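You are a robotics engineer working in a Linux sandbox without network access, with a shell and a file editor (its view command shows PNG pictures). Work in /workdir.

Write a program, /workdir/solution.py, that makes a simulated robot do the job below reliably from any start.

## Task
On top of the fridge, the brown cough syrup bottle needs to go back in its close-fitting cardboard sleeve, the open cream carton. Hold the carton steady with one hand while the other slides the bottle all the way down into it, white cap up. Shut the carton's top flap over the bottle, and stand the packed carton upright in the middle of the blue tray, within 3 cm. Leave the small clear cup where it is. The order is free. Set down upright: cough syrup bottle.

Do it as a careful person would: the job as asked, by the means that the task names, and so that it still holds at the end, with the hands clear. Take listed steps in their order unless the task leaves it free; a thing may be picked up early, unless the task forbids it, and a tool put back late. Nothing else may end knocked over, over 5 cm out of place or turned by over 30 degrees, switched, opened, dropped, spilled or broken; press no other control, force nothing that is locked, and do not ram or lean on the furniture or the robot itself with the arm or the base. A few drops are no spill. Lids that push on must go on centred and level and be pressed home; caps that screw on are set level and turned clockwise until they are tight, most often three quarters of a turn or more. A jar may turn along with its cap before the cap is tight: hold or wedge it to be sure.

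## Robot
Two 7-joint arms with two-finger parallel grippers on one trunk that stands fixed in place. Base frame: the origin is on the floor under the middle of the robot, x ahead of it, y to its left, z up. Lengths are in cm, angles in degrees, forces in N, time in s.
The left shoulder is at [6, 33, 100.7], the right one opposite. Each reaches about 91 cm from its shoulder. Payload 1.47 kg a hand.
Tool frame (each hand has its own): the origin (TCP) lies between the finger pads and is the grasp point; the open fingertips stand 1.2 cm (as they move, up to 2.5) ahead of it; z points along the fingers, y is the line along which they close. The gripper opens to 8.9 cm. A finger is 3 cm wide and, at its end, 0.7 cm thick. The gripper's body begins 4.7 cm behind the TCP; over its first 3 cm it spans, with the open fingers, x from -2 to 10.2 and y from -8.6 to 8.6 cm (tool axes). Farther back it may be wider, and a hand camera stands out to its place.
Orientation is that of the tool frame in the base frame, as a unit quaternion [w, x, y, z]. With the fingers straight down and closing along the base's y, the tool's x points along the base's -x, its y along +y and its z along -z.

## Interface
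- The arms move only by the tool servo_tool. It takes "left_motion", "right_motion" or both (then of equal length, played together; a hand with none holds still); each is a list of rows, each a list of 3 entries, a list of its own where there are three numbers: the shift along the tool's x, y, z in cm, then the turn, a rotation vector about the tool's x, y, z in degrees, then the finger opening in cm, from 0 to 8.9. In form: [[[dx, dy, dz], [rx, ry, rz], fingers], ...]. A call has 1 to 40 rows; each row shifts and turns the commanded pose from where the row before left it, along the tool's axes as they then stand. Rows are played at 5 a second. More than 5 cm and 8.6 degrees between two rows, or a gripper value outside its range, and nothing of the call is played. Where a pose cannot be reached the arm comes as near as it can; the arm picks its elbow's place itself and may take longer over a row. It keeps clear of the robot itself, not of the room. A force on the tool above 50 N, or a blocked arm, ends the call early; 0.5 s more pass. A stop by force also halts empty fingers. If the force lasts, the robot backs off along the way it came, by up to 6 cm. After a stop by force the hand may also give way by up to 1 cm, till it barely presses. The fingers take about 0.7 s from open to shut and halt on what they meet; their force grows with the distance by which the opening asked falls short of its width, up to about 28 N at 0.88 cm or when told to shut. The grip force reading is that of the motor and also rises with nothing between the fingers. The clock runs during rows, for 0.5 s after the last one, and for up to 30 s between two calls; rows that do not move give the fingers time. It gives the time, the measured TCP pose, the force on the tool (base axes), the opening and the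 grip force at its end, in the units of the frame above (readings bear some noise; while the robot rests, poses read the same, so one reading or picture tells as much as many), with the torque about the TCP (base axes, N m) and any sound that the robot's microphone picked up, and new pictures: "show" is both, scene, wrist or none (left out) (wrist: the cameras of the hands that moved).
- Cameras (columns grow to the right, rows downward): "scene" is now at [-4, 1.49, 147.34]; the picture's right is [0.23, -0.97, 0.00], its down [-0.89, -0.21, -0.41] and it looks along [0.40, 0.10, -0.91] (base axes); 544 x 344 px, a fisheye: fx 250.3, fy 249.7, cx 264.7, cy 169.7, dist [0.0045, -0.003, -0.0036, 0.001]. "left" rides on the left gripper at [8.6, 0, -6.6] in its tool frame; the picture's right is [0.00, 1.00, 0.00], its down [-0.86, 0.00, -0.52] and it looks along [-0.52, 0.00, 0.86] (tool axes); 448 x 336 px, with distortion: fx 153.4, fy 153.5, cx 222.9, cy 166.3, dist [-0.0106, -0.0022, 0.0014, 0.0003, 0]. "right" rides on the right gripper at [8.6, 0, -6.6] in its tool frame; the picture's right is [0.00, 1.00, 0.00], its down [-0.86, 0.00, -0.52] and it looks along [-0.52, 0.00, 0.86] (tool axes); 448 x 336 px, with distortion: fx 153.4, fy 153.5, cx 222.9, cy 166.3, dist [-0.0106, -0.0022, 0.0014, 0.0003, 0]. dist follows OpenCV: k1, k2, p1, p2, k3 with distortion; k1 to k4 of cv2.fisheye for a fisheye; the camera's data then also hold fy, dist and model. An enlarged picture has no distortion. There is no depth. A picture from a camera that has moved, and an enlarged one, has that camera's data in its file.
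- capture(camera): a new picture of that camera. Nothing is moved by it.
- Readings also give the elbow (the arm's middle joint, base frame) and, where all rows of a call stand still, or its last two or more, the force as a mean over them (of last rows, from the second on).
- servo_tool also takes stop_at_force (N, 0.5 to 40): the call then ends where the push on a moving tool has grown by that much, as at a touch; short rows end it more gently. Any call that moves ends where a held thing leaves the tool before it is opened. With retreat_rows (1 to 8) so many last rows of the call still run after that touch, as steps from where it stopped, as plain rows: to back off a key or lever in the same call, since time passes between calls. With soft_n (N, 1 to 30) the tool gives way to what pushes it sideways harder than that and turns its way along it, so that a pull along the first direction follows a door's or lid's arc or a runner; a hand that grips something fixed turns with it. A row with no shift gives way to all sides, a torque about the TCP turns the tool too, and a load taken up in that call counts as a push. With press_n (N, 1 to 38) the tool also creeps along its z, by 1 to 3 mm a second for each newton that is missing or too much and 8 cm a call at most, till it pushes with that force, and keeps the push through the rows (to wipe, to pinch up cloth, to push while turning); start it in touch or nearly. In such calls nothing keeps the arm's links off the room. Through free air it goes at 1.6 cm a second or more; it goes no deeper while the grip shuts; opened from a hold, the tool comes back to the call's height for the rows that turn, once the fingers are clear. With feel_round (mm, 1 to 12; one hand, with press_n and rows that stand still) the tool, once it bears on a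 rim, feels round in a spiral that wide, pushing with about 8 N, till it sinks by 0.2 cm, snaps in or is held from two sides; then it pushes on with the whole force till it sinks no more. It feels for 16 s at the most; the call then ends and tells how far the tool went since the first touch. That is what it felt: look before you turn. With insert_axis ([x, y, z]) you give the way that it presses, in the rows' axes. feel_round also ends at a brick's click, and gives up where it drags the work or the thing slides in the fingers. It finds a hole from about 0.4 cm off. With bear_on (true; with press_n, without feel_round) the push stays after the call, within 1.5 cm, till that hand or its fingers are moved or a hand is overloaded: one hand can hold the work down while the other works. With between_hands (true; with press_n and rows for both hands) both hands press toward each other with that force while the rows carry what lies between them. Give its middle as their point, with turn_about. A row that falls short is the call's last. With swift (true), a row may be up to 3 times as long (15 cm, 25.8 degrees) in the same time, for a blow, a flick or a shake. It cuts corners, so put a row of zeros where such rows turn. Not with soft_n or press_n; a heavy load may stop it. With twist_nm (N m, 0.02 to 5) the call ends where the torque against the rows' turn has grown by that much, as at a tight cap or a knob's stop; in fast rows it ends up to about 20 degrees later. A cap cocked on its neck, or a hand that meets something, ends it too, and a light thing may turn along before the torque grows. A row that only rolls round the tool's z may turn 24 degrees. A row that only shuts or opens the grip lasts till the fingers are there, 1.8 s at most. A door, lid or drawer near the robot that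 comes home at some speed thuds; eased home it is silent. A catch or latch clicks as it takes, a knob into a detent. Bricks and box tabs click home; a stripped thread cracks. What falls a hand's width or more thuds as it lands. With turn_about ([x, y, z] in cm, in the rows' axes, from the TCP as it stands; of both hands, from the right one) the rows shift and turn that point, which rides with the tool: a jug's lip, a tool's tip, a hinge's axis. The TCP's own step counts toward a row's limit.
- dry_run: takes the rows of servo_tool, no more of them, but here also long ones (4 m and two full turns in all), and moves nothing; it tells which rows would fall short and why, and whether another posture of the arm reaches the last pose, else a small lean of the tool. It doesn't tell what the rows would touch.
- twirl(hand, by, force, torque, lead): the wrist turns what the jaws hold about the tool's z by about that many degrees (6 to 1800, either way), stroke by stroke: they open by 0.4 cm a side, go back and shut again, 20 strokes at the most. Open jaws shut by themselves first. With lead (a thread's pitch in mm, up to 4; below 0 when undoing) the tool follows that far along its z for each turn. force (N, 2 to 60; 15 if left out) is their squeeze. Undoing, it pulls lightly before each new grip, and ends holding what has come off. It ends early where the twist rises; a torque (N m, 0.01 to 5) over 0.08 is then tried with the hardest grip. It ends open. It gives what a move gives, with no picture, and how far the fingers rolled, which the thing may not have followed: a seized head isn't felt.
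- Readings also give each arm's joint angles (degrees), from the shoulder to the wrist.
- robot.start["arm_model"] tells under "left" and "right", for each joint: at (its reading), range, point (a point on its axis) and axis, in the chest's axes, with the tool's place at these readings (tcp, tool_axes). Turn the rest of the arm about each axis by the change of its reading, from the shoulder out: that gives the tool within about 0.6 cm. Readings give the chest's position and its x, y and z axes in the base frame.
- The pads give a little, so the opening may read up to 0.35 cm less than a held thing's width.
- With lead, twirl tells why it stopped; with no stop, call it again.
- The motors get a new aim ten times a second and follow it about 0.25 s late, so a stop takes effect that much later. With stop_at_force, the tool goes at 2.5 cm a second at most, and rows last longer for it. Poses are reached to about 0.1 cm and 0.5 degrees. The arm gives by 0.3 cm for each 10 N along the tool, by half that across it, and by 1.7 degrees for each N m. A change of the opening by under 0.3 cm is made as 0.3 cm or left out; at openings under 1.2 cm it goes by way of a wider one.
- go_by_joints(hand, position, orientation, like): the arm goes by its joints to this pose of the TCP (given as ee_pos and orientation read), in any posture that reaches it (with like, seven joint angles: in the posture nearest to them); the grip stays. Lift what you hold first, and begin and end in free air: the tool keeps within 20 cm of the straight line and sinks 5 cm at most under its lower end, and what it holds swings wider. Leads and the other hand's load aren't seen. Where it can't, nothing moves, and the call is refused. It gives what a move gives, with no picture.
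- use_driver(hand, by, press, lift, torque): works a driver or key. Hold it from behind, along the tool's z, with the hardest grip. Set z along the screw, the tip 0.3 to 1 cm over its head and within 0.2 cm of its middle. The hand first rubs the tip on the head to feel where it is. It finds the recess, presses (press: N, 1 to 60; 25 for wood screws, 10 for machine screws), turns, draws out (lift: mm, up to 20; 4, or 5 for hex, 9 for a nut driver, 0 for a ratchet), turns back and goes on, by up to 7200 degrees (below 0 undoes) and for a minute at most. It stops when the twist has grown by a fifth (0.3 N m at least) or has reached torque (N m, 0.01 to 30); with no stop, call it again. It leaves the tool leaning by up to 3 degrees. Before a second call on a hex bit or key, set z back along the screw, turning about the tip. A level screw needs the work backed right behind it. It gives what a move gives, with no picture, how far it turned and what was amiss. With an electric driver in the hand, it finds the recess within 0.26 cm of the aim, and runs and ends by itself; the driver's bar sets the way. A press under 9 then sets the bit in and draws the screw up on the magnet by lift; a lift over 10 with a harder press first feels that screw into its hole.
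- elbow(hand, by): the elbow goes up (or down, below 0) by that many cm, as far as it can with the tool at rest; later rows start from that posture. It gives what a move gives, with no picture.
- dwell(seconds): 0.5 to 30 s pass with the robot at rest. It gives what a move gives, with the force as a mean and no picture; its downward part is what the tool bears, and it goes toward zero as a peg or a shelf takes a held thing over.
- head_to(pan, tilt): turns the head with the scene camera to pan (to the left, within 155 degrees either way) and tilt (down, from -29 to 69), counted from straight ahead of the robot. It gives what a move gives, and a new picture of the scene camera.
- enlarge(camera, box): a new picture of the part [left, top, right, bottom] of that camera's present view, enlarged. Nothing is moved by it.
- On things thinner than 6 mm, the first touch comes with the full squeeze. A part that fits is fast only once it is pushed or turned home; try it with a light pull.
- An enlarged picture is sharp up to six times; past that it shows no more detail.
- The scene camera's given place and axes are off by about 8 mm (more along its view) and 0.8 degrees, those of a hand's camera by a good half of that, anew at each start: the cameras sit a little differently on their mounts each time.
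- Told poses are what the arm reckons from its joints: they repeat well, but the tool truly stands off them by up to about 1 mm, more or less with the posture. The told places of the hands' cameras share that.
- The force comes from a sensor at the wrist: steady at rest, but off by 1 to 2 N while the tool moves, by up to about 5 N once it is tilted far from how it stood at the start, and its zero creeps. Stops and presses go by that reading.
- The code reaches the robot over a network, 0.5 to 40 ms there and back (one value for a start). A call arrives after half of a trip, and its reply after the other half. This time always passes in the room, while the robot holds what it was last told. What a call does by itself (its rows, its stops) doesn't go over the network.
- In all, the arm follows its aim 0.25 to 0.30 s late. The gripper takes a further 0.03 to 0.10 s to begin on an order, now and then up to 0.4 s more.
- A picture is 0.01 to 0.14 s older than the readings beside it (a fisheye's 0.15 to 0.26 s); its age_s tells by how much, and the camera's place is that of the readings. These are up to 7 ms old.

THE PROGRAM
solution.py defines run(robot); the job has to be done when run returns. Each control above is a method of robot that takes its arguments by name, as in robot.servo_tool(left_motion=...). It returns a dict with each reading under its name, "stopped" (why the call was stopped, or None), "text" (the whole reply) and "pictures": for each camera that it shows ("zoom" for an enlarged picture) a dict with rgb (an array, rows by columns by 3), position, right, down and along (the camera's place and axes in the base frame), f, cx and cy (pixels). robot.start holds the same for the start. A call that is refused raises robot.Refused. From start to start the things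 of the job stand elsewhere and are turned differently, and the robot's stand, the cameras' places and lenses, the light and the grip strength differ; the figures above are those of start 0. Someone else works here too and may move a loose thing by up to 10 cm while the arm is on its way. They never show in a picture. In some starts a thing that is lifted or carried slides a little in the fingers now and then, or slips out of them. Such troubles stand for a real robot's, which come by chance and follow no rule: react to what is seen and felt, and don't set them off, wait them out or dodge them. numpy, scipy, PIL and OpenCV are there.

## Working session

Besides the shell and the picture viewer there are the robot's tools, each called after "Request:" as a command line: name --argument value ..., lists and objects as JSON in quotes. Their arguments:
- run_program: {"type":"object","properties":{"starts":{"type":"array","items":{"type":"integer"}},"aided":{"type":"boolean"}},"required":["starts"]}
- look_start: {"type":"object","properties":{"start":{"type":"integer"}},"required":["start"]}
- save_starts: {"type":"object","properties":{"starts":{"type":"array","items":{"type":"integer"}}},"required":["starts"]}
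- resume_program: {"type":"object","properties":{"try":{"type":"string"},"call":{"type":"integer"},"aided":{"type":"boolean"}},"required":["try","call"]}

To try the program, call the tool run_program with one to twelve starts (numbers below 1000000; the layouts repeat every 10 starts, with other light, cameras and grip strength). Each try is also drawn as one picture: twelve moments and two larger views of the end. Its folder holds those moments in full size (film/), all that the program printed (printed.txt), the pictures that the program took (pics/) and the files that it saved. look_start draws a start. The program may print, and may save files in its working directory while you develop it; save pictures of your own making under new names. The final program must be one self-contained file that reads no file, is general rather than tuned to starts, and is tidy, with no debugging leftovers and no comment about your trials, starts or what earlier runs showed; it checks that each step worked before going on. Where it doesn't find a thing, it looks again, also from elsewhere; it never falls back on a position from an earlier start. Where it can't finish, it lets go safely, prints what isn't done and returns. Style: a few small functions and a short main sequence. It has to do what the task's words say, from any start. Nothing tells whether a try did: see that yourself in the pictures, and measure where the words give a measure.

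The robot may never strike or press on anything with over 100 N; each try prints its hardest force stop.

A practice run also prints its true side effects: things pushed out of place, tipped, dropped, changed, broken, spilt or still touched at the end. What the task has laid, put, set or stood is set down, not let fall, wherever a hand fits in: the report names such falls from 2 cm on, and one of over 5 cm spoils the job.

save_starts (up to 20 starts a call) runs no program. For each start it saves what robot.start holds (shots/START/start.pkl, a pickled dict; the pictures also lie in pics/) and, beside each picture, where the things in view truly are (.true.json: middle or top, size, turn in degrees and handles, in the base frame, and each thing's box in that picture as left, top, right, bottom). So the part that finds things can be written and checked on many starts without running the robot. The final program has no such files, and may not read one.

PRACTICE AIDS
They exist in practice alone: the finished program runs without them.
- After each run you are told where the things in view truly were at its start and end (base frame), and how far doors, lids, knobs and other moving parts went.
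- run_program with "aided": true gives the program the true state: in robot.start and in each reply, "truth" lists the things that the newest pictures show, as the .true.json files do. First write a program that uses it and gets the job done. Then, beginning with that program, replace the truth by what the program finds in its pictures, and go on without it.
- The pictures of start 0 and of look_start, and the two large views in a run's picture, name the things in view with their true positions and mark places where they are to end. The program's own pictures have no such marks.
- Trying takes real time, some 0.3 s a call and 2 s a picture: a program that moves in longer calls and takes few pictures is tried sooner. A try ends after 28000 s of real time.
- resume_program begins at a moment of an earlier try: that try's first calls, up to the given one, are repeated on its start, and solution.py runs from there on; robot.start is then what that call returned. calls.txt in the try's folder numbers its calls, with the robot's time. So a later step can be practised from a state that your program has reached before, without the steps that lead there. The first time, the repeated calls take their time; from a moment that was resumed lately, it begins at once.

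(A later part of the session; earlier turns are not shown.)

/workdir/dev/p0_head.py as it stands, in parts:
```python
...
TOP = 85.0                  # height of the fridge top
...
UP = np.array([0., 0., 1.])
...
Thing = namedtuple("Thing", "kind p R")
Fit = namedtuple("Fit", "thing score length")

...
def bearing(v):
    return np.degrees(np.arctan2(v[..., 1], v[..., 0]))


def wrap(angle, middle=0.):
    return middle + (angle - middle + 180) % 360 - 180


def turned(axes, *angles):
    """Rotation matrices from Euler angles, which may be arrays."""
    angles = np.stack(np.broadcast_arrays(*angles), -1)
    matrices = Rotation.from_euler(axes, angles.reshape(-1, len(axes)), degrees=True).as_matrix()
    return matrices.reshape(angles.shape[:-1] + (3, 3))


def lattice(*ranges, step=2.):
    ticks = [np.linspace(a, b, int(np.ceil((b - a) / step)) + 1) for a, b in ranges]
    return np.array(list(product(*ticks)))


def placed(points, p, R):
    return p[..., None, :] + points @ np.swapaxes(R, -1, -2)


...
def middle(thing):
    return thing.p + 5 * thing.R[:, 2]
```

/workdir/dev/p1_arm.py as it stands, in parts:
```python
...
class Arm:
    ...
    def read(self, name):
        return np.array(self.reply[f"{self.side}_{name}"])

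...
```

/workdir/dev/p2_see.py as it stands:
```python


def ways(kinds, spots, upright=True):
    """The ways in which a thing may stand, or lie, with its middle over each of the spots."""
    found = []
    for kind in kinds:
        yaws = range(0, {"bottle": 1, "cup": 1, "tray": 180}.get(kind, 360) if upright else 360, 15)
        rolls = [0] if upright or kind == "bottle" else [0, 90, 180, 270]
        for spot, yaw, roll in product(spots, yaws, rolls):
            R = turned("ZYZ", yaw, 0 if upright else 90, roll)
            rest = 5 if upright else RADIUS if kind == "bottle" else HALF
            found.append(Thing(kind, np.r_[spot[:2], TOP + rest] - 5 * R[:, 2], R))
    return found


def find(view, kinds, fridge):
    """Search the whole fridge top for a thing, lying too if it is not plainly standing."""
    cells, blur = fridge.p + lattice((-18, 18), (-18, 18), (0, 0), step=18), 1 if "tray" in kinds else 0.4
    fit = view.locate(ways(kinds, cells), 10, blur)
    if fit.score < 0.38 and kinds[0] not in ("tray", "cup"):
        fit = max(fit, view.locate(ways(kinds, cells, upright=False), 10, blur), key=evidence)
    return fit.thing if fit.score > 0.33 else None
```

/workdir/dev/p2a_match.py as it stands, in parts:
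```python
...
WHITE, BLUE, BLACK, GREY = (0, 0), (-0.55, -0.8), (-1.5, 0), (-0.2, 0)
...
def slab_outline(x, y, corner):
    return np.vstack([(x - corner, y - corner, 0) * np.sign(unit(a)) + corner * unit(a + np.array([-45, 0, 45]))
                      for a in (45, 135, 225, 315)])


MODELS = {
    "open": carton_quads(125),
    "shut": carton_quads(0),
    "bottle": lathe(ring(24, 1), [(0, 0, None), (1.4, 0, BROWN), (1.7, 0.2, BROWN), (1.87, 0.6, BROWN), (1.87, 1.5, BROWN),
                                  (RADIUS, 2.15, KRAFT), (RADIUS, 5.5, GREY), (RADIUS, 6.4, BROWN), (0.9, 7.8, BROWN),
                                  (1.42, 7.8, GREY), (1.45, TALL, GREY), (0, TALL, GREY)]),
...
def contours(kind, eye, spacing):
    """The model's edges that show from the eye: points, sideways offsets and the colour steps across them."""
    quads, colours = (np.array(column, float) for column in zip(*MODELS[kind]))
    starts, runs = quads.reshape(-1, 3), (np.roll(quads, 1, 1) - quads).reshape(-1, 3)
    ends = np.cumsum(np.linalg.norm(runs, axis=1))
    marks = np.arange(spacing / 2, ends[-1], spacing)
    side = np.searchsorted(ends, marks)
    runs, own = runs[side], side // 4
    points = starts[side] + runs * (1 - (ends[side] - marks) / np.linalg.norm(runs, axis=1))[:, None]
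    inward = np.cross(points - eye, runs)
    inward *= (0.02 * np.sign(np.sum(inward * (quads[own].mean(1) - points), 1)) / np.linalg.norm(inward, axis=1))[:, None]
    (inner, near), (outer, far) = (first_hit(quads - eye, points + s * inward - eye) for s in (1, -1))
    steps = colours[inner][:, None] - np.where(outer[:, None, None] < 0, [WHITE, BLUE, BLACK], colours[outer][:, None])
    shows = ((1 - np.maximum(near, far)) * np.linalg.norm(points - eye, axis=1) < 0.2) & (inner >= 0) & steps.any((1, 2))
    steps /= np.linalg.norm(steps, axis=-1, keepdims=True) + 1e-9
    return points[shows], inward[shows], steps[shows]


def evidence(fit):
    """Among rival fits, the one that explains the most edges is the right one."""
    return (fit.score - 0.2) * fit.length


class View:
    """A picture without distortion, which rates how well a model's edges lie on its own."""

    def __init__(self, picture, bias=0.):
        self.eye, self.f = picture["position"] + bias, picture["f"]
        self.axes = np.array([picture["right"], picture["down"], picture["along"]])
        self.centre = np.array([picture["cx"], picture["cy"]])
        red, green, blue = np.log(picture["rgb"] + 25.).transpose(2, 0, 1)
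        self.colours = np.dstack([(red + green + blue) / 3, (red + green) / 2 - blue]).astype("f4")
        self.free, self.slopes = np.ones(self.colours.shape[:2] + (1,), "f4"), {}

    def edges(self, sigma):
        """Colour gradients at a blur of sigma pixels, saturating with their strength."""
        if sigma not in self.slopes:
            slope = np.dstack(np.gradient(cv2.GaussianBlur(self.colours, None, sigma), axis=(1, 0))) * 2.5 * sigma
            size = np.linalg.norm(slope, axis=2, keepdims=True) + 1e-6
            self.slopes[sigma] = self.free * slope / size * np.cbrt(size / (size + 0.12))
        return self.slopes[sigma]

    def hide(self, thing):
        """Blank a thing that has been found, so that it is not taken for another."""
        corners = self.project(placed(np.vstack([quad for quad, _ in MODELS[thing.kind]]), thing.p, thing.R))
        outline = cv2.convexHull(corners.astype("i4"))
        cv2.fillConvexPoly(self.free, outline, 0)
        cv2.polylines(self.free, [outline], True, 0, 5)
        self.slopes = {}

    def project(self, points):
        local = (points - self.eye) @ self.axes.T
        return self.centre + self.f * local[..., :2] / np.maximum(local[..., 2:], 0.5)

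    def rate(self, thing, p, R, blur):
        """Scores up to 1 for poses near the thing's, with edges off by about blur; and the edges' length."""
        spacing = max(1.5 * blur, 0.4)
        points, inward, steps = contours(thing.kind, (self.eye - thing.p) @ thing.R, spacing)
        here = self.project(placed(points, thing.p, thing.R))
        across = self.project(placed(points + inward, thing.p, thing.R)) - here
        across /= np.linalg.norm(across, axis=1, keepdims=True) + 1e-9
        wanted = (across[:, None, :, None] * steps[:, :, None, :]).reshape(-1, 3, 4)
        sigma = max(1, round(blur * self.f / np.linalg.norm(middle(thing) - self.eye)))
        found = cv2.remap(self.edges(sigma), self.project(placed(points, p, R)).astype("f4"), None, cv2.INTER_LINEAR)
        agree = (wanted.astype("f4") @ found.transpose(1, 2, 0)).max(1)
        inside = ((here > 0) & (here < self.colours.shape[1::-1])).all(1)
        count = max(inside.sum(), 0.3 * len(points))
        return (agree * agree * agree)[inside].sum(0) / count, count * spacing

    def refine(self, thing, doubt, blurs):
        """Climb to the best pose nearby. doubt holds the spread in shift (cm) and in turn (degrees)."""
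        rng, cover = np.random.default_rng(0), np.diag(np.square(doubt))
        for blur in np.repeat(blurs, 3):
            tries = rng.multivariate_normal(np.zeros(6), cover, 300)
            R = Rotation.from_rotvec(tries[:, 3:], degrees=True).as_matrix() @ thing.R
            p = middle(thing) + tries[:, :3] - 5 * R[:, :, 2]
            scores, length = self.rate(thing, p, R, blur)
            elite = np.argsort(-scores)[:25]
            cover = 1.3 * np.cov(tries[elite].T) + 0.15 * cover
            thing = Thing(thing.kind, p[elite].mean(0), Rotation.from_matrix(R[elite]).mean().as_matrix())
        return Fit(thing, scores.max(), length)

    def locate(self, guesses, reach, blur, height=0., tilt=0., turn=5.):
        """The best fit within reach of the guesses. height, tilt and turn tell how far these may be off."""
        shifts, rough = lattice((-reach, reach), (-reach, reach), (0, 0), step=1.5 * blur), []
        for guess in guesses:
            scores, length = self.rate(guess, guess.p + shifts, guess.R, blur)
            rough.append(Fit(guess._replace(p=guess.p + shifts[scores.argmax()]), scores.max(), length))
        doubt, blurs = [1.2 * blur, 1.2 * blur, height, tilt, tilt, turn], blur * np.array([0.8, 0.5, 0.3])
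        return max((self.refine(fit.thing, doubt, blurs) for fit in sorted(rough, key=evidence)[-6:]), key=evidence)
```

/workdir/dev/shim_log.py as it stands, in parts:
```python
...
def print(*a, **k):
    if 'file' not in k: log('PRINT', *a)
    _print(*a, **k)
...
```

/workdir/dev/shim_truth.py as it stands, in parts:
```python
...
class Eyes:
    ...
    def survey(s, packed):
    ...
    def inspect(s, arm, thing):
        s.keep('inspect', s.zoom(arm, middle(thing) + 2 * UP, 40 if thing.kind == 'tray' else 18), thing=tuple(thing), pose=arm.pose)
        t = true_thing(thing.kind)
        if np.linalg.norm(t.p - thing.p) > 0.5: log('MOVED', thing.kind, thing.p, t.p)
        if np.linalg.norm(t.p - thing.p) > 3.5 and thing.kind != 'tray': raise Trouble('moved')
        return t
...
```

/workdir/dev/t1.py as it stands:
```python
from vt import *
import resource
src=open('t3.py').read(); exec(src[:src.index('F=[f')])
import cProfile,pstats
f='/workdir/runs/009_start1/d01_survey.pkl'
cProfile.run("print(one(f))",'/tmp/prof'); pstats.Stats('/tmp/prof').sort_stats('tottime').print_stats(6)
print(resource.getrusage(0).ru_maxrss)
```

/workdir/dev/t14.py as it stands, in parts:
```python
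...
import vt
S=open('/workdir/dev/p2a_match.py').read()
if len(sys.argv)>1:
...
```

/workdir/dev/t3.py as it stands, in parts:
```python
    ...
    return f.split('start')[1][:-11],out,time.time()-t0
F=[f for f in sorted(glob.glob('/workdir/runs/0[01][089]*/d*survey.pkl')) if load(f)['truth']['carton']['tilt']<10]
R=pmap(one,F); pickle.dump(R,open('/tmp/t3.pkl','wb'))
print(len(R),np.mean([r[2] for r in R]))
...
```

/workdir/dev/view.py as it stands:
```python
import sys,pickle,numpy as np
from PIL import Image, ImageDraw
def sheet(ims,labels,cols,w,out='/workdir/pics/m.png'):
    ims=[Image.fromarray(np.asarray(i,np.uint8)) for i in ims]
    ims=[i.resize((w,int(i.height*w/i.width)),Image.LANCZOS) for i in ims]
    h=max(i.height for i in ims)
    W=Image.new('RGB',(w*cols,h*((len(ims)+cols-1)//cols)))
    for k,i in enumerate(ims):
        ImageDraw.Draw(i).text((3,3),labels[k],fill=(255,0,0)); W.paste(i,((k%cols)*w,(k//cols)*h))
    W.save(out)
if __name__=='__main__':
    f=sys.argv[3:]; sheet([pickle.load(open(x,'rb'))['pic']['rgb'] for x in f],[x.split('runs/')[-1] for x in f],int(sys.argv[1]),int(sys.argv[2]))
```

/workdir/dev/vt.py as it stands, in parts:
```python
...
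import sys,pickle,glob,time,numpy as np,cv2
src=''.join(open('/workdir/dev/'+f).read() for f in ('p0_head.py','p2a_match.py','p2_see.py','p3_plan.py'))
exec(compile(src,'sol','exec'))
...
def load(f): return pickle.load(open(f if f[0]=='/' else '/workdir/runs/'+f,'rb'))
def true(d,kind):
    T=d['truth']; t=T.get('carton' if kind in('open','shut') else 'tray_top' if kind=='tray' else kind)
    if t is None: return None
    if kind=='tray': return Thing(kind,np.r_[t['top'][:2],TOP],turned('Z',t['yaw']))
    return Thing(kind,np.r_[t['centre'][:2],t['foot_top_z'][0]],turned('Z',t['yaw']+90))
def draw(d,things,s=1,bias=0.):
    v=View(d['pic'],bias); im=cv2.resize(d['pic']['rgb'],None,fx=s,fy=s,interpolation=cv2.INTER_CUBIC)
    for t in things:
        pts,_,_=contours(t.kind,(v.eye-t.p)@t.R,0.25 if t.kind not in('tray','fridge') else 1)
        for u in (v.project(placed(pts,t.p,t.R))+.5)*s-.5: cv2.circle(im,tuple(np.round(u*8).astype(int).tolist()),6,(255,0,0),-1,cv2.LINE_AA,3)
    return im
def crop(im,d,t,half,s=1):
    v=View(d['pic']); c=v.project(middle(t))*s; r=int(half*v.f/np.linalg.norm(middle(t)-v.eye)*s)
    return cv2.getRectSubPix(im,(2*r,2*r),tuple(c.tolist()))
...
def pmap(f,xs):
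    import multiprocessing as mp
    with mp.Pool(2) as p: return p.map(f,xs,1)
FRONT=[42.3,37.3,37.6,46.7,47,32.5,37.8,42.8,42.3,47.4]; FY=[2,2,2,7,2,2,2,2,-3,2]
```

```bash
cd /workdir/dev; python3 - <<'E'
s=open('p2a_match.py').read()
old=s[s.index("    def project(self"):s.index("    def rate(self")]
s=s.replace(old,'''    def project(self, points, p, R):
        """The columns and the rows at which a thing's points show, for one pose of it or for many."""
        local = np.float32((p - self.eye) @ self.axes.T)[..., None] + np.float32(self.axes @ R @ points.T)
        x, y, z = np.moveaxis(local, -2, 0)
        scale = self.f / np.maximum(z, 0.5)
        return self.centre[0] + x * scale, self.centre[1] + y * scale

''')
s=s.replace('self.centre = np.array([picture["cx"], picture["cy"]])','self.centre = float(picture["cx"]), float(picture["cy"])').replace('picture["position"] + bias, picture["f"]','np.add(picture["position"], bias), float(picture["f"])')
s=s.replace('''        corners = self.project(placed(np.vstack([quad for quad, _ in MODELS[thing.kind]]), thing.p, thing.R))
        outline = cv2.convexHull(corners.astype("i4"))
''','''        corners = self.project(np.vstack([quad for quad, _ in MODELS[thing.kind]]), thing.p, thing.R)
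        outline = cv2.convexHull(np.column_stack(corners).astype("i4"))
''')
s=s.replace('''        here = self.project(placed(points, thing.p, thing.R))
        across = self.project(placed(points + inward, thing.p, thing.R)) - here
''','''        here, aside = (np.column_stack(self.project(x, thing.p, thing.R)) for x in (points, points + inward))
        across = aside - here
''').replace('self.project(placed(points, p, R)).astype("f4"), None, cv2.INTER_LINEAR','*self.project(points, p, R), cv2.INTER_LINEAR')
open('p2a_match.py','w').write(s)
s=open('vt.py').read()
s=s.replace("v.project(placed(pts,t.p,t.R))","np.column_stack(v.project(pts,t.p,t.R))").replace("c=v.project(middle(t))*s","c=np.ravel(v.project(np.array([[0,0,5.]]),t.p,t.R))*s")
open('vt.py','w').write(s)
E
timeout 200 python3 t1.py | cut -c1-200 | tail -16; sed -i 's/^R=pmap(one,F)/F=[f for f in F if "d01" in f]+[f for f in F if "d01" not in f][::2]\nR=pmap(one,F)/' t3.py;  time timeout 500 python3 t3.py
```

```text
         559600 function calls (558687 primitive calls) in 3.844 seconds

   Ordered by: internal time
   List reduced from 283 to 6 due to restriction <6>

   ncalls  tottime  percall  cumtime  percall filename:lineno(function)
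      651    0.822    0.001    0.822    0.001 {remap}
    18069    0.659    0.000    0.659    0.000 {method 'reduce' of 'numpy.ufunc' objects}
     1302    0.475    0.000    1.026    0.001 sol:145(first_hit)
     1957    0.368    0.000    0.392    0.000 sol:204(project)
      651    0.361    0.001    3.621    0.006 sol:211(rate)
      651    0.165    0.000    1.505    0.002 sol:154(contours)


162668
60 5.7116937716801965
fridge 60 scores [0.3  0.3  0.3  0.34] 0.51 [0.61 0.61 0.61]
   residual [ 0.25  0.99  1.8  17.06] [('1/d20', np.float64(0.51), [1.0, -1.2], 0)]
open 37 scores [0.36 0.37 0.37 0.37] 0.41 [0.44 0.44 0.47]
   residual [0.27 0.71 0.92 1.13] [('15/d01', np.float64(0.43), [-0.2, -0.1], -179)]
shut 23 scores [0.37 0.38 0.41 0.41] 0.44 [0.5  0.5  0.51]
   residual [ 0.22  0.47  0.53 15.92] [('1/d20', np.float64(0.37), [20.9, 25.1], -15)]
bottle 37 scores [0.38 0.38 0.39 0.39] 0.42 [0.47 0.47 0.49]
   residual [0.31 0.52 0.63 0.74] []
nobottle 23 scores [0.14 0.14 0.15 0.15] 0.18 [0.21 0.22 0.22]
nobottle_lying 23 scores [0.18 0.19 0.2  0.2 ] 0.23 [0.25 0.26 0.26]
tray 60 scores [0.44 0.45 0.46 0.47] 0.63 [0.74 0.75 0.76]
   residual [ 0.26  1.21  1.41 15.92] [('1/d20', np.float64(0.44), [2.4, -0.8], 1)]
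cup 57 scores [0.26 0.26 0.27 0.29] 0.4 [0.49 0.5  0.5 ]
   residual [ 0.36 29.77 29.86 55.27] [('0/d01', np.float64(0.27), [23.5, 2.8], 0), ('1/d01', np.float64(0.4), [23.0, 2.2], 0), ('10/d01', np.float64(0.26), [24.2, 4.1], 0), ('20/d01', np.float64(0.35), [27.5, 6.6], 0), ('1/d20', np.float64(0.38), [0.8, -0.5], 0), ('3/d05', np.float64(0.29), [27.3, -47.2], 0), ('4/d09', np.float64(0.26), [21.6, 8.2], 0), ('8/d05', np.float64(0.37), [23.3, 17.3], 0), ('8/d20', np.float64(0.39), [23.4, 17.3], 0), ('9/d09', np.float64(0.37), [17.3, 6.8], 0), ('17/d05', np.float64(0.39), [15.4, 8.7], 0), ('20/d05', np.float64(0.32), [26.9, 6.4], 0)]
nocup 3 scores [0.27 0.34 0.38] 0.34 [0.27 0.34 0.38]
cup2nd 57 scores [0.22 0.24 0.24 0.24] 0.33 [0.38 0.38 0.39]
real	2m53.273s
user	5m40.193s
sys	0m0.503s
```

```bash
cd /workdir/dev; cat > t4.py <<'E'
from vt import *
def one(n):
    f=glob.glob(f'/workdir/runs/0[01][089]_start{n}_survey.pkl')[0]
    d=load(f); v=View(d['pic']); fr=v.locate([Thing('fridge',np.array([x,2,TOP]),np.eye(3)) for x in (58,68,78)],7,.7,turn=1.5)
    cells=fr.thing.p+lattice((-18,18),(-18,18),(0,0),step=18); T=[fr.thing]; lab=n
    for name,kinds in (('carton',('shut','open') if d['packed'] else ('open',)),('bottle',('bottle',)),('tray',('tray',)),('cup',('cup',))):
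        if name=='bottle' and d['packed']: continue
        fit=v.locate(ways(kinds,cells),10,1 if name=='tray' else .4); v.hide(fit.thing); T.append(fit.thing); lab+=f' {fit.score:.2f}/{fit.length:.0f}'
    return draw(d,T,2)[150:950,:],lab
R=pmap(one,sys.argv[1:]); sheet([r[0] for r in R],[r[1] for r in R],2,800)
E
python3 t4.py 1/d20 15/d01 1/d01 8/d05
```

```text
(no output)
```

View /workdir/pics/m.png

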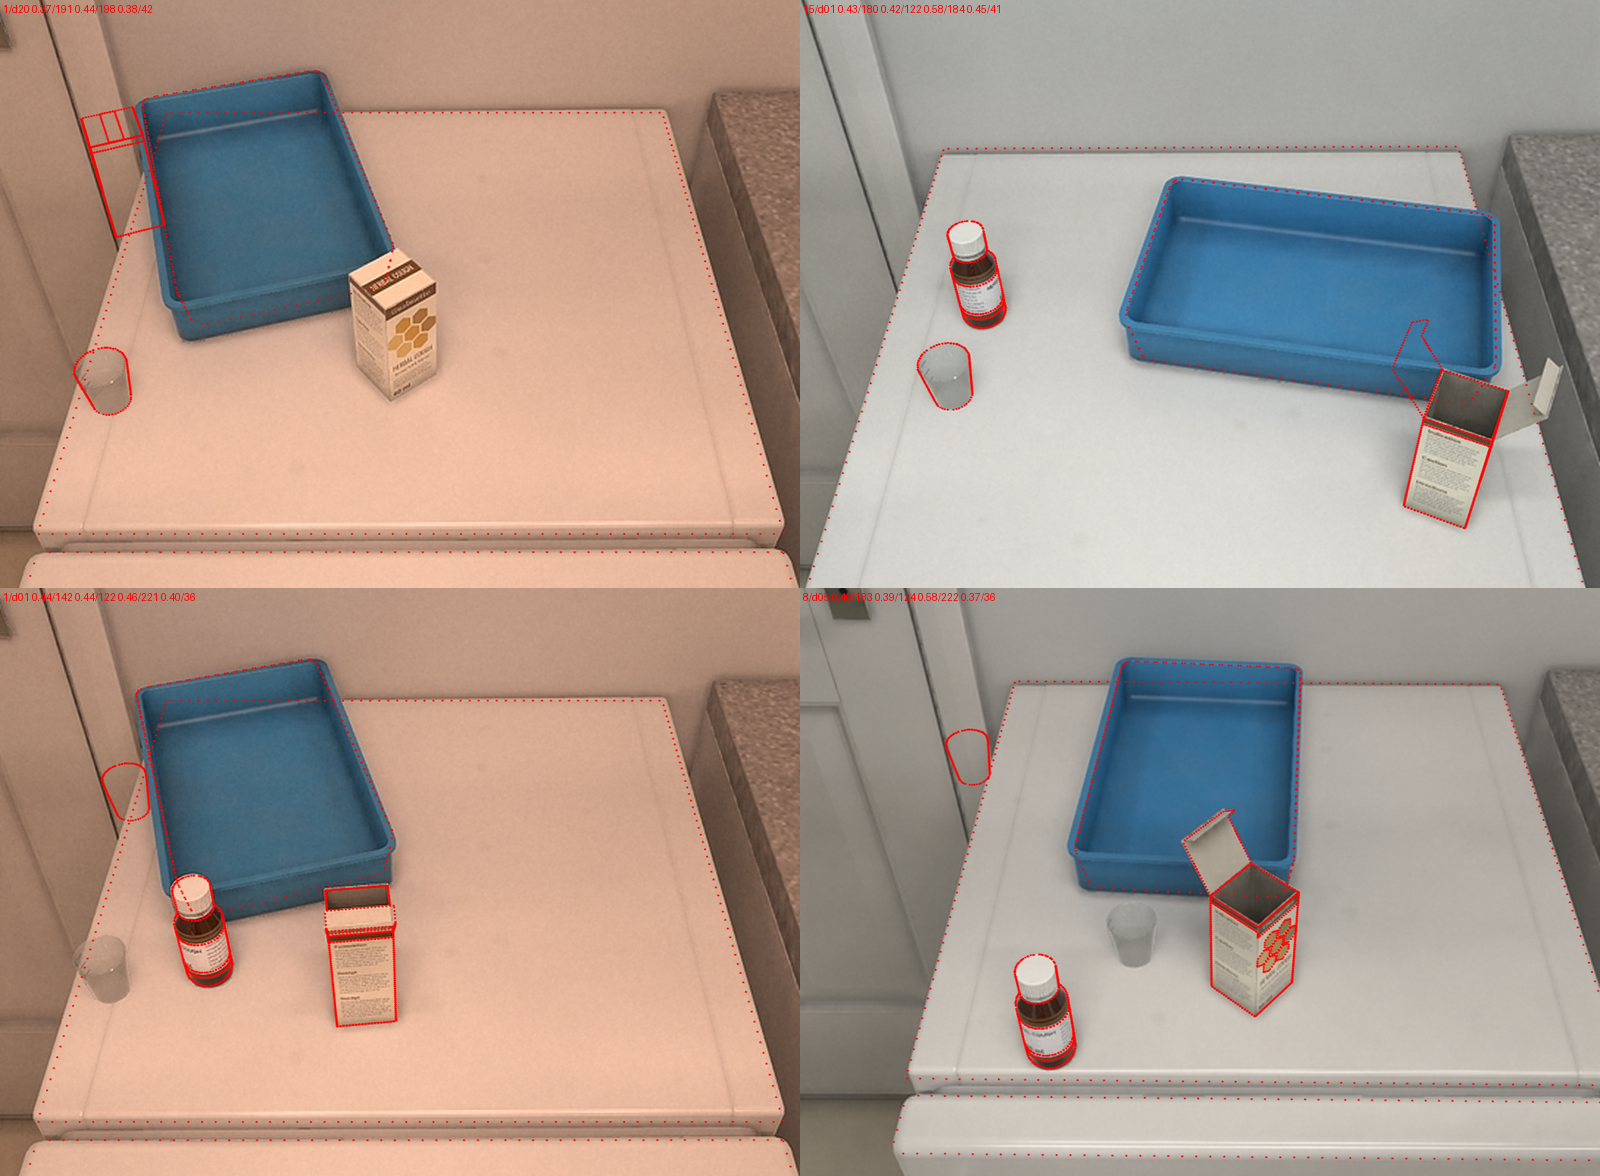

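```bash
cd /workdir/dev; cat > t5.py <<'E'
from vt import *
import vt
S=open('/workdir/dev/p2a_match.py').read()
def setup(sat,power):
    s=S[S.index('class View'):].replace('np.cbrt(size / (size + 0.12))',f'(size / (size + {sat})) ** (1/{power})').replace('(agree * agree * agree)','(agree*agree*agree*agree*agree)' if power==5 else '(agree * agree * agree)')
    exec(s,vars(vt))
def one(a):
    f,par=a; setup(*par); View=vt.View
    d=load(f); v=View(d['pic']); out={}
    fr=v.locate([Thing('fridge',np.array([x,2,TOP]),np.eye(3)) for x in (58,68,78)],7,.7,turn=1.5)
    cells=fr.thing.p+lattice((-16.5,16.5),(-16.5,16.5),(0,0),step=16.5)
    for kind in ('shut' if d['packed'] else 'open','bottle','tray','cup'):
        t=true(d,kind)
        if t is None or (kind=='bottle' and d['packed']): continue
        fit=v.locate([t],3.5 if kind!='cup' else .5,1 if kind=='tray' else .4) if kind!='cup' else v.locate([t._replace(p=t.p+bias)],1,.4)
        if kind in('open','shut'): bias=fit.thing.p-t.p
        v.hide(fit.thing)
        out[kind]=fit.score, (v.locate(ways([kind],cells),8.5,.4).score if kind!='tray' else 0)
    return out
F=[f for f in sorted(glob.glob('/workdir/runs/0[01][089]*/d*survey.pkl')) if load(f)['truth']['carton']['tilt']<10]
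F=[f for f in F if "d01" in f][:14]+[f for f in F if load(f)['packed']][::4]
for par in ((.12,3),(.05,3),(.025,3),(.05,5),(.025,5)):
    R=pmap(one,[(f,par) for f in F]); print(par)
    for k in ('open','shut','bottle','cup'):
        A=np.array([r[k] for r in R if k in r]); print('  ',k,'true',np.sort(A[:,0])[[0,1,2,len(A)//2]],'false',np.sort(A[:,1])[[len(A)//2,-2,-1]])
E
time timeout 570 python3 t5.py
```

```text
(0.12, 3)
   open true [0.36 0.38 0.38 0.42] false [0.35 0.37 0.39]
   shut true [0.4  0.4  0.41 0.42] false [0.31 0.36 0.37]
   bottle true [0.38 0.38 0.41 0.45] false [0.17 0.27 0.27]
   cup true [0.21 0.25 0.38 0.4 ] false [0.2  0.29 0.34]
(0.05, 3)
   open true [0.44 0.47 0.48 0.52] false [0.41 0.45 0.46]
   shut true [0.49 0.49 0.5  0.51] false [0.34 0.4  0.51]
   bottle true [0.46 0.47 0.5  0.53] false [0.22 0.33 0.33]
   cup true [0.32 0.33 0.55 0.58] false [0.28 0.38 0.4 ]
(0.025, 3)
   open true [0.49 0.53 0.54 0.57] false [0.42 0.47 0.49]
   shut true [0.53 0.53 0.55 0.55] false [0.38 0.44 0.44]
   bottle true [0.5  0.51 0.55 0.57] false [0.24 0.34 0.39]
   cup true [0.35 0.4  0.66 0.71] false [0.36 0.41 0.44]
(0.05, 5)
   open true [0.37 0.41 0.41 0.46] false [0.36 0.42 0.44]
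   shut true [0.42 0.42 0.43 0.44] false [0.32 0.39 0.46]
   bottle true [0.4  0.4  0.43 0.48] false [0.18 0.26 0.26]
   cup true [0.29 0.3  0.51 0.56] false [0.25 0.37 0.37]
(0.025, 5)
   open true [0.41 0.45 0.46 0.5 ] false [0.43 0.46 0.48]
   shut true [0.46 0.46 0.47 0.48] false [0.34 0.4  0.44]
   bottle true [0.43 0.46 0.48 0.51] false [0.22 0.28 0.34]
   cup true [0.33 0.39 0.62 0.68] false [0.3  0.43 0.45]
real	2m47.856s
user	5m26.102s
sys	0m2.053s
```

```bash
cd /workdir/dev; sed -i 's/size + 0.12/size + 0.03/' p2a_match.py; cat > t5.py <<'E'
from vt import *
def one(f):
    d=load(f); v=View(d['pic']); out={}
    fr=v.locate([Thing('fridge',np.array([x,2,TOP]),np.eye(3)) for x in (58,68,78)],7,.7,turn=1.5)
    cells=fr.thing.p+lattice((-16.5,16.5),(-16.5,16.5),(0,0),step=16.5)
    kind='shut' if d['packed'] else 'open'; fit=v.locate([true(d,kind)],3.5,.4); v.hide(fit.thing)
    r=[]
    for up in (True,False):
        b=v.locate(ways([kind],cells,up),8.5,.4); r.append((b.score,crop(draw(d,[b.thing],2),d,b.thing,12,2),f'{kind} {b.score:.2f} {evidence(b):.0f} / {fit.score:.2f} {evidence(fit):.0f}'))
    return r
F=[f for f in sorted(glob.glob('/workdir/runs/0[01][089]*/d*survey.pkl')) if load(f)['truth']['carton']['tilt']<10]
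F=[f for f in F if "d01" in f][:12]+[f for f in F if load(f)['packed']][::5]
R=pmap(one,F); A=sorted([r[0] for r in R],key=lambda a:-a[0])[:6]+sorted([r[1] for r in R],key=lambda a:-a[0])[:6]
sheet([a[1] for a in A],[a[2] for a in A],6,250)
E
time timeout 570 python3 t5.py
```

```text
real	1m10.804s
user	2m15.704s
sys	0m0.551s
```

View /workdir/pics/m.png

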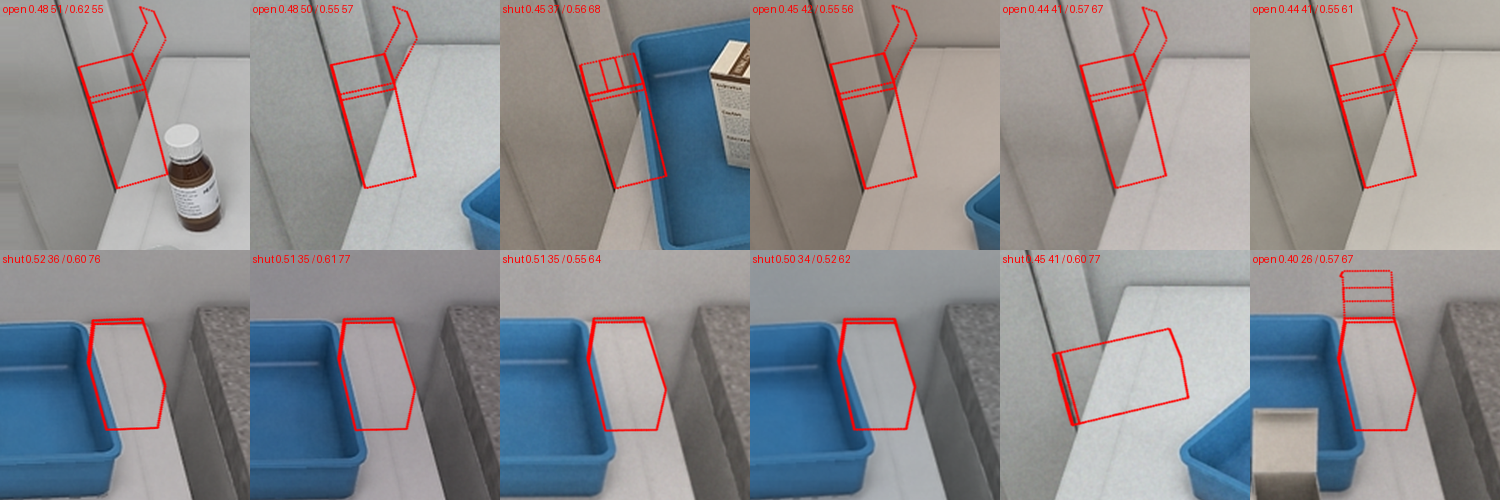

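```bash
cd /workdir/dev; python3 - <<'E'
s=open('p2a_match.py').read()
old=s[s.index("    shows = ("):s.index("def evidence")]
s=s.replace(old,'''    ranges = np.linalg.norm(points - eye, axis=1)
    shows = np.flatnonzero(((1 - np.maximum(near, far)) * ranges < 0.2) & (inner >= 0) & steps.any((1, 2)))
    cells = np.round((points - eye) * (np.median(ranges) / spacing / ranges)[:, None]) @ [1e8, 1e4, 1]
    once = shows[np.unique(cells[shows], return_index=True)[1]]
    return points[once], inward[once], steps[once] / (np.linalg.norm(steps[once], axis=-1, keepdims=True) + 1e-9)


''')
open('p2a_match.py','w').write(s)
E
sed -i 's/^sheet/print(np.sort([float(r[0][2].split()[4]) for r in R]),np.sort([float(r[0][2].split()[5]) for r in R]))\nsheet/' t5.py; time timeout 570 python3 t5.py
```

```text
[0.49 0.5  0.51 0.53 0.53 0.54 0.55 0.56 0.56 0.58 0.59 0.59 0.62 0.63 0.63 0.63 0.64 0.65 0.65 0.65 0.65] [21. 22. 23. 23. 23. 24. 24. 24. 24. 26. 26. 28. 29. 31. 32. 32. 35. 35. 37. 38. 40.]
real	0m34.243s
user	1m5.447s
sys	0m0.401s
```

View /workdir/pics/m.png

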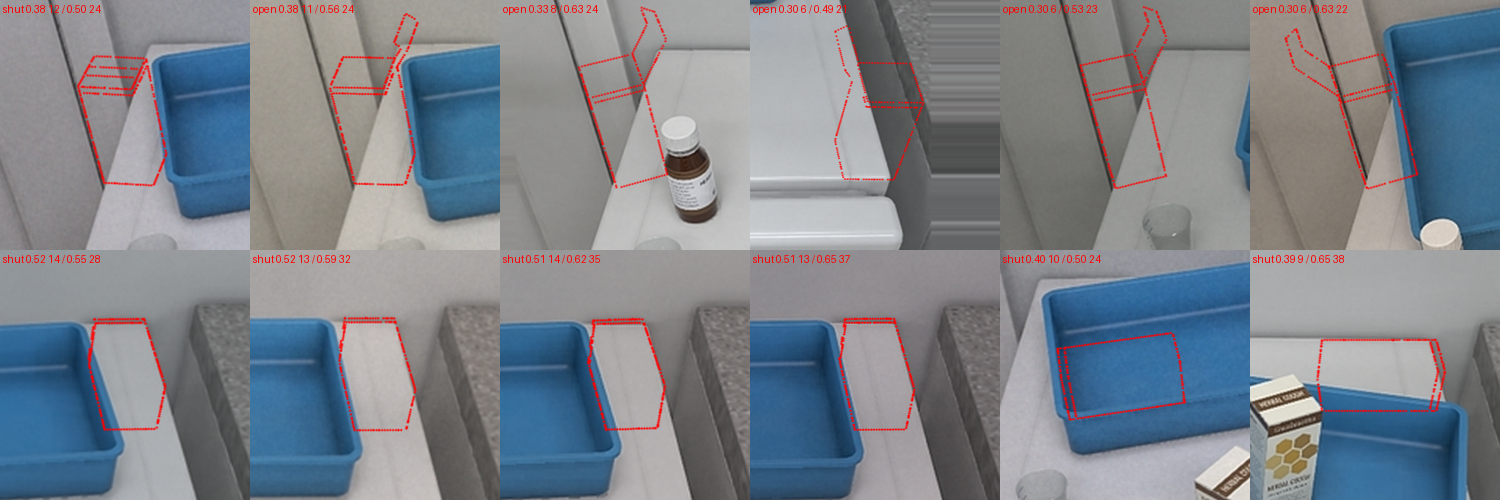

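```bash
cd /workdir/dev; python3 - <<'E'
s=open('p2a_match.py').read()
s=s.replace(s[s.index("def evidence"):s.index("class View")],'''def best(fits):
    return max(fits, key=lambda fit: fit.score)


''')
s=s.replace('''"""Scores up to 1 for poses near the thing's, with edges off by about blur; and the edges' length."""''','''"""For poses near the thing's: how many cm of its edges are found beyond chance, to within about blur."""''')
s=s.replace('''        count = max(inside.sum(), 0.3 * len(points))
        return (agree * agree * agree)[inside].sum(0) / count, count * spacing
''','''        return (agree * agree * agree - 0.2)[inside].sum(0) * spacing
''').replace("scores, length = self.rate","scores = self.rate").replace("scores.max(), length)","scores.max())")
s=s.replace("        return max((self.refine(fit.thing, doubt, blurs) for fit in sorted(rough, key=evidence)[-6:]), key=evidence)","        return best(self.refine(fit.thing, doubt, blurs) for fit in sorted(rough, key=lambda fit: fit.score)[-6:])")
open('p2a_match.py','w').write(s)
s=open('p0_head.py').read().replace('"thing score length"','"thing score"'); open('p0_head.py','w').write(s)
E
cat > t3.py <<'E'
from vt import *
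def one(f):
    d=load(f); v=View(d['pic']); t0=time.time(); out={}
    fr=v.locate([Thing('fridge',np.array([x,2,TOP]),np.eye(3)) for x in (58,68,78)],7,.7,turn=1.5)
    l=int(f.split('start')[1].split('/')[0])%10
    out['fridge']=(fr.score,(fr.thing.p-[FRONT[l]+26.5,FY[l],TOP])[:2],0)
    cells=fr.thing.p+lattice((-16.5,16.5),(-16.5,16.5),(0,0),step=16.5)
    for name,kinds in (('carton',('shut','open') if d['packed'] else ('open',)),('bottle',('bottle',)),('tray',('tray',)),('cup',('cup',))):
        t=true(d,kinds[0]); blur=1 if name=='tray' else .4
        fit=v.locate(ways(kinds,cells),8.5,blur)
        if name=='carton':
            fits=sorted([v.locate([Thing(k,fit.thing.p,turned('Z',a)@fit.thing.R)],1,.4) for k in kinds for a in (0,90,180,270)],key=lambda x:-x.score)
            out['nomargin'+t.kind]=(fits[0].score-[x for x in fits[1:] if not d['packed'] or x.thing.kind!=fits[0].thing.kind][0].score,0,0); fit=fits[0]
        if name=='bottle' and d['packed']:
            out['nobottle']=(fit.score,np.zeros(2),0); fit=v.locate(ways(kinds,cells,False),8.5,blur); out['nobottle_lying']=(fit.score,np.zeros(2),0); continue
        if t is None: out['no'+name]=(fit.score,np.zeros(2),0); continue
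        yaw=wrap(bearing(fit.thing.R[:,0])-bearing(t.R[:,0]))
        yaw={'tray':wrap(2*yaw)/2,'open':yaw,'shut':wrap(4*yaw)/4}.get(t.kind,0)+1000*(fit.thing.kind!=t.kind)
        out[t.kind]=(fit.score,(fit.thing.p-t.p)[:2],yaw); v.hide(fit.thing)
        if name in('cup','tray'): out['no2'+name]=(v.locate(ways(kinds,cells),8.5,blur).score,np.zeros(2),0)
    return f.split('start')[1][:-11],out,time.time()-t0
F=[f for f in sorted(glob.glob('/workdir/runs/0[01][089]*/d*survey.pkl')) if load(f)['truth']['carton']['tilt']<10]
R=pmap(one,F); pickle.dump(R,open('/tmp/t3.pkl','wb'))
print(len(R),np.mean([r[2] for r in R]))
for k in ('fridge','open','nomarginopen','shut','nomarginshut','bottle','nobottle','nobottle_lying','tray','no2tray','cup','nocup','no2cup'):
    A=[(r[0],)+r[1][k]+(np.mean([r[1][j][1] for j in ('open','shut','bottle','tray') if j in r[1]],0),) for r in R if k in r[1]]
    if not A: continue
    s=np.sort([a[1] for a in A]).round(1); print(k,len(A),'scores',s[:12 if k=='cup' else 4],np.median(s).round(2),s[-3:])
    if k[:2]=='no': continue
    res=np.array([np.linalg.norm(a[2]-a[4]) for a in A]); print('   residual',np.sort(res)[[len(A)//2,-3,-2,-1]],[(a[0],round(float(a[1]),1),a[2].round(1).tolist(),round(a[3])) for a,e in zip(A,res) if e>2.5 or abs(a[3])>6][:14])
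E
time timeout 570 python3 t3.py
```

```text
97 3.377148254630492
fridge 97 scores [79.  79.2 80.4 80.7] 147.9 [178.1 178.1 178.3]
   residual [0.3  1.1  1.43 1.57] []
open 53 scores [15.5 21.3 21.5 22.5] 30.8 [35.3 35.6 35.8]
   residual [0.24 0.68 1.12 1.22] []
nomarginopen 53 scores [0.4 4.1 4.3 5. ] 14.8 [19.7 20.3 22.4]
shut 44 scores [24.8 25.9 26.  27.9] 31.75 [37.4 37.5 38.2]
   residual [0.22 0.53 0.65 1.52] []
nomarginshut 44 scores [4.9 4.9 5.2 5.3] 7.9 [10.7 11.4 11.7]
bottle 53 scores [14.  14.6 14.8 14.8] 17.3 [19.4 19.8 21.3]
   residual [0.28 0.59 0.64 0.98] []
nobottle 44 scores [-0.3 -0.3 -0.3  0.1] 1.25 [6.6 7.1 7.1]
nobottle_lying 44 scores [1.3 2.2 2.6 3.3] 4.4 [6.3 7.  7.4]
tray 97 scores [28.7 30.6 32.4 32.4] 52.3 [64.8 66.1 66.7]
   residual [0.24 1.15 1.52 2.1 ] []
no2tray 97 scores [2.7 3.3 3.8 4.1] 14.5 [21.4 21.5 22. ]
cup 94 scores [2.  2.1 2.3 2.3 2.7 2.9 2.9 3.4 3.7 3.7 4.  6.2] 8.7 [10.7 10.7 11. ]
   residual [ 0.33 50.38 51.57 51.58] [('3/d05', 2.1, [24.6, -43.3], 0), ('10/d05', 2.0, [33.2, 1.4], 0), ('13/d05', 2.9, [21.7, -45.1], 0), ('20/d01', 2.3, [-11.1, -47.9], 0), ('20/d05', 2.7, [-11.2, -47.9], 0)]
nocup 3 scores [2.7 2.8 8.5] 2.8 [2.7 2.8 8.5]
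no2cup 94 scores [1.5 1.6 1.6 1.6] 2.3 [4.3 4.3 4.3]
real	2m45.888s
user	5m26.056s
sys	0m0.537s
```

```bash
cd /workdir/dev; cat > t2.py <<'E'
from vt import *
F=sorted(glob.glob('/workdir/runs/0[01][09]*/d01_survey.pkl'))
print({tuple(load(f)['truth']['tray_top']['size']) for f in F}, {load(f)['truth']['tray_top']['top'][2] for f in F})
D=[]
for f in F[:16]:
    d=load(f); v=View(d['pic']); D.append((d,v,v.locate([true(d,'tray')],3,.6).thing))
def model(q):
    x,y,c,bx,by,h=q
    top,low=slab_outline(x,y,c),slab_outline(bx,by,c); n=len(top)
    a,b,e=low,top+h*UP,top+5*UP
    return [([u[i-1],u[i],w[i],w[i-1]],BLUE) for u,w in((a,b),(b,e),(e,e*[0,0,1])) for i in range(n)]
def sc(q):
    MODELS['tray']=model(q); return np.mean([v.refine(t,[.4,.4,0,0,0,1],[.25]).score for d,v,t in D])
q=np.array([9.5,15,1,8.9,14.1,4.4])
for it in range(2):
  for i in range(5):
    c=[q+d*np.eye(6)[i] for d in (-.6,-.3,0,.3,.6,.9)]; s=pmap(sc,c); q=c[int(np.argmax(s))]
  print(q,max(s))
MODELS['tray']=model(q)
sheet([crop(draw(d,[v.locate([t],1,.6).thing],2),d,t,21,2) for d,v,t in D[1:9:2]],['']*4,4,400)
E
time timeout 570 python3 t2.py
```

```text
{(17.0, 28.0)} {85.3}
[ 9.8 15.3  0.7  9.2 15.   4.4] 61.99569
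[10.1 15.3  1.3  9.2 15.   4.4] 62.804417
real	0m7.967s
user	0m12.786s
sys	0m0.578s
```

View /workdir/pics/m.png

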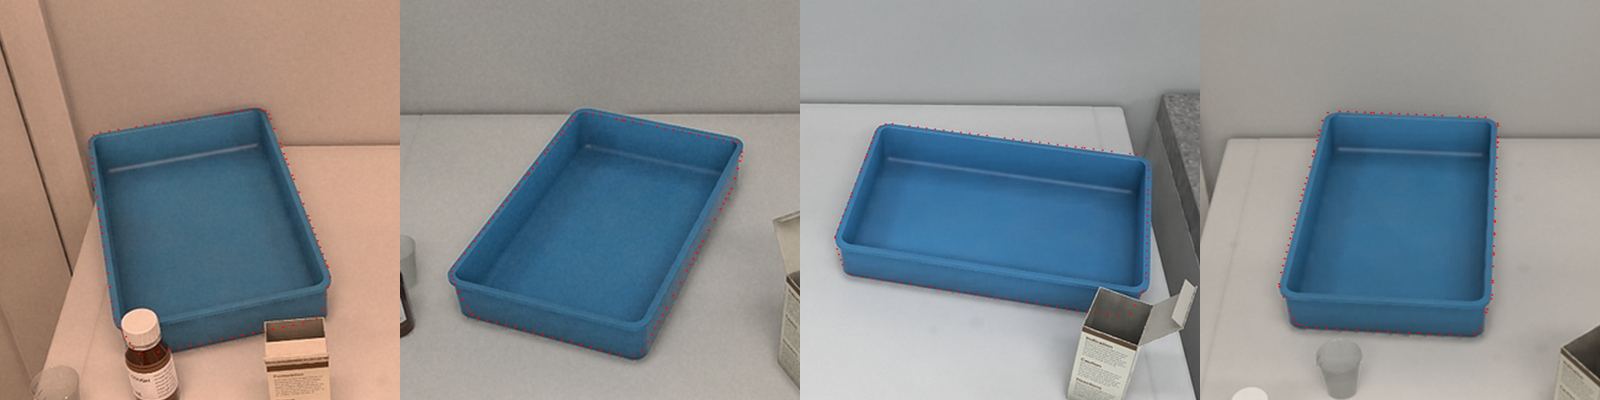

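```bash
cd /workdir/dev; cat > t2.py <<'E'
from vt import *
from scipy.optimize import minimize
F=sorted(glob.glob('/workdir/runs/0[01][09]*/d01_survey.pkl'))[:14]+[f for f in sorted(glob.glob('/workdir/runs/0[01][09]*/d*inspect.pkl')) if load(f)['thing'][0]=='tray'][:10]
D=[]
for f in F:
    d=load(f); v=View(d['pic']); D.append((d,v,v.locate([true(d,'tray')],3,.6).thing))
def model(q):
    x,y,c,bx,by,H,lip=q
    top,low=slab_outline(x,y,c),slab_outline(bx,by,c); n=len(top)
    a,b,e=low,top+(H-lip)*UP,top+H*UP
    return [([u[i-1],u[i],w[i],w[i-1]],BLUE) for u,w in((a,low+(H-lip)*UP),(b,e),(e,e*[0,0,1])) for i in range(n)]
def sc(q):
    MODELS['tray']=model(q); return np.mean([v.refine(t,[.5,.5,.4,0,0,1],[.3,.15]).score for d,v,t in D])
q=np.array([9.8,15.3,1.2,9.1,14.6,5,.5])
for st in (.3,.2,.1):
  for i in (0,1,3,4,5,2):
    c=[q+d*st*np.eye(7)[i] for d in (-2,-1,0,1,2,3)]; s=pmap(sc,c); q=c[int(np.argmax(s))]
  print(q,max(s))
MODELS['tray']=model(q)
sheet([crop(draw(d,[v.refine(t,[.5,.5,.4,0,0,1],[.3,.15]).thing],2),d,t,21,2) for d,v,t in D[1:9:2]+D[-4:]],['']*8,4,400)
E
time timeout 570 python3 t2.py
```

```text
[ 9.8 15.3  1.2  9.1 15.2  5.   0.5] 50.85985
[ 9.8 15.3  0.8  9.1 15.2  4.8  0.5] 51.286205
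[ 9.8 15.2  0.8  9.1 15.2  4.8  0.5] 51.415417
real	0m40.787s
user	1m13.676s
sys	0m1.108s
```

View /workdir/pics/m.png

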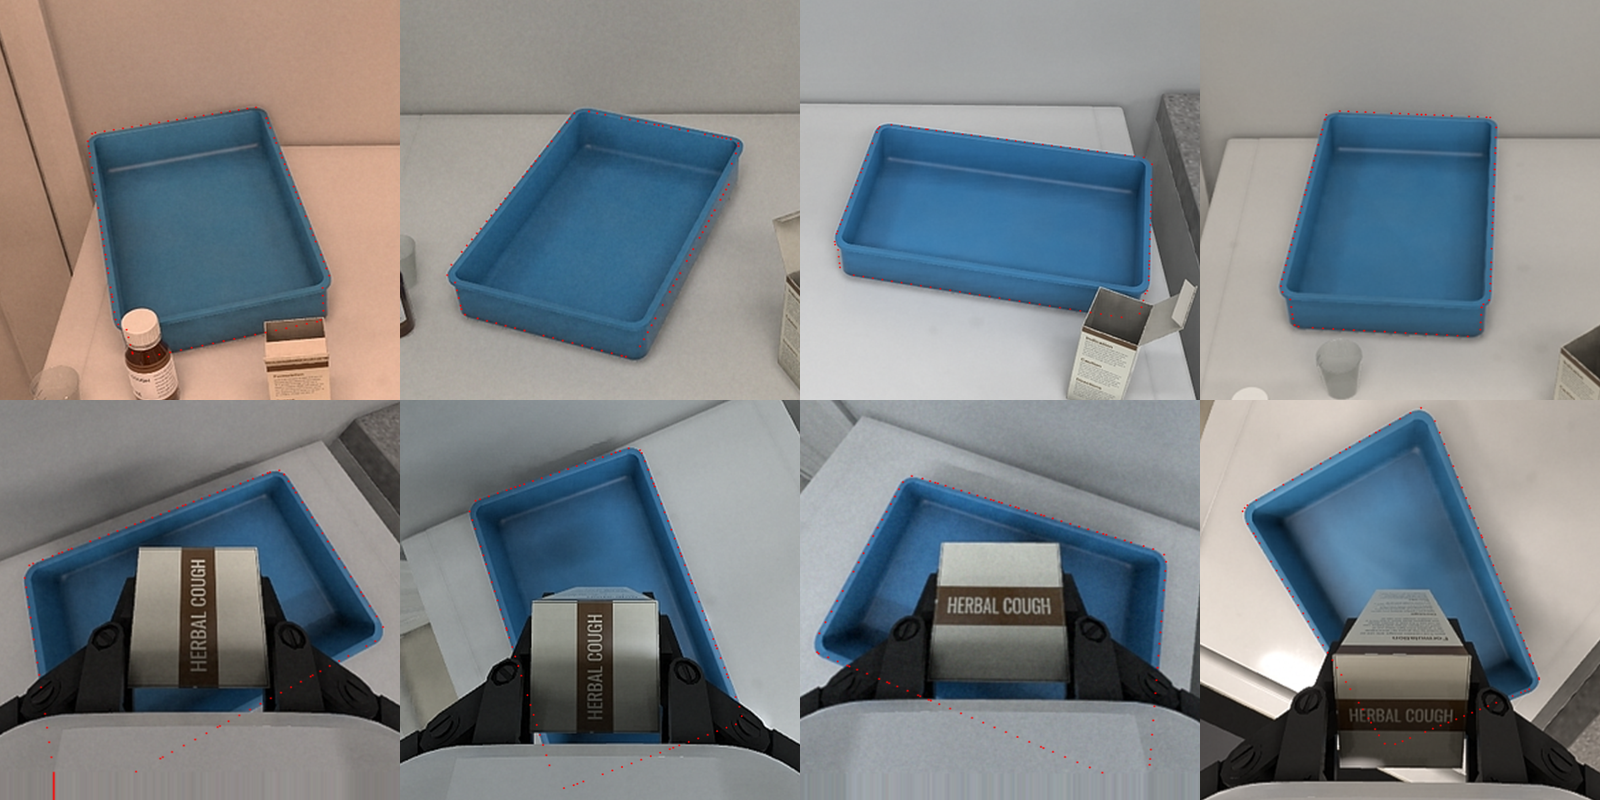

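```bash
cd /workdir/dev; python3 - <<'E'
s=open('p2a_match.py').read()
old=s[s.index("            size = np.linalg.norm(slope"):s.index("        return self.slopes[sigma]")]
s=s.replace(old,'''            size = np.linalg.norm(slope, axis=2) + 1e-6
            crest = cv2.dilate(size, np.ones((2 * sigma + 1,) * 2))
            self.slopes[sigma] = slope * (self.free / size * np.cbrt(size / (crest + 0.03)))[..., None]
''').replace('np.ones(self.colours.shape[:2] + (1,), "f4")','np.ones(red.shape, "f4")').replace("Colour gradients at a blur of sigma pixels, saturating with their strength.","Colour gradients at a blur of sigma pixels, scaled so that faint edges count nearly as much as strong ones.")
open('p2a_match.py','w').write(s)
E
time timeout 570 python3 t2.py
```

```text
[ 9.8 15.3  1.2  9.1 14.9  5.   0.5] 42.641827
[ 9.8 15.3  1.2  9.1 14.7  5.   0.5] 43.074978
[ 9.8 15.3  1.2  9.1 14.7  5.   0.5] 43.074978
real	0m40.139s
user	1m12.837s
sys	0m1.157s
```

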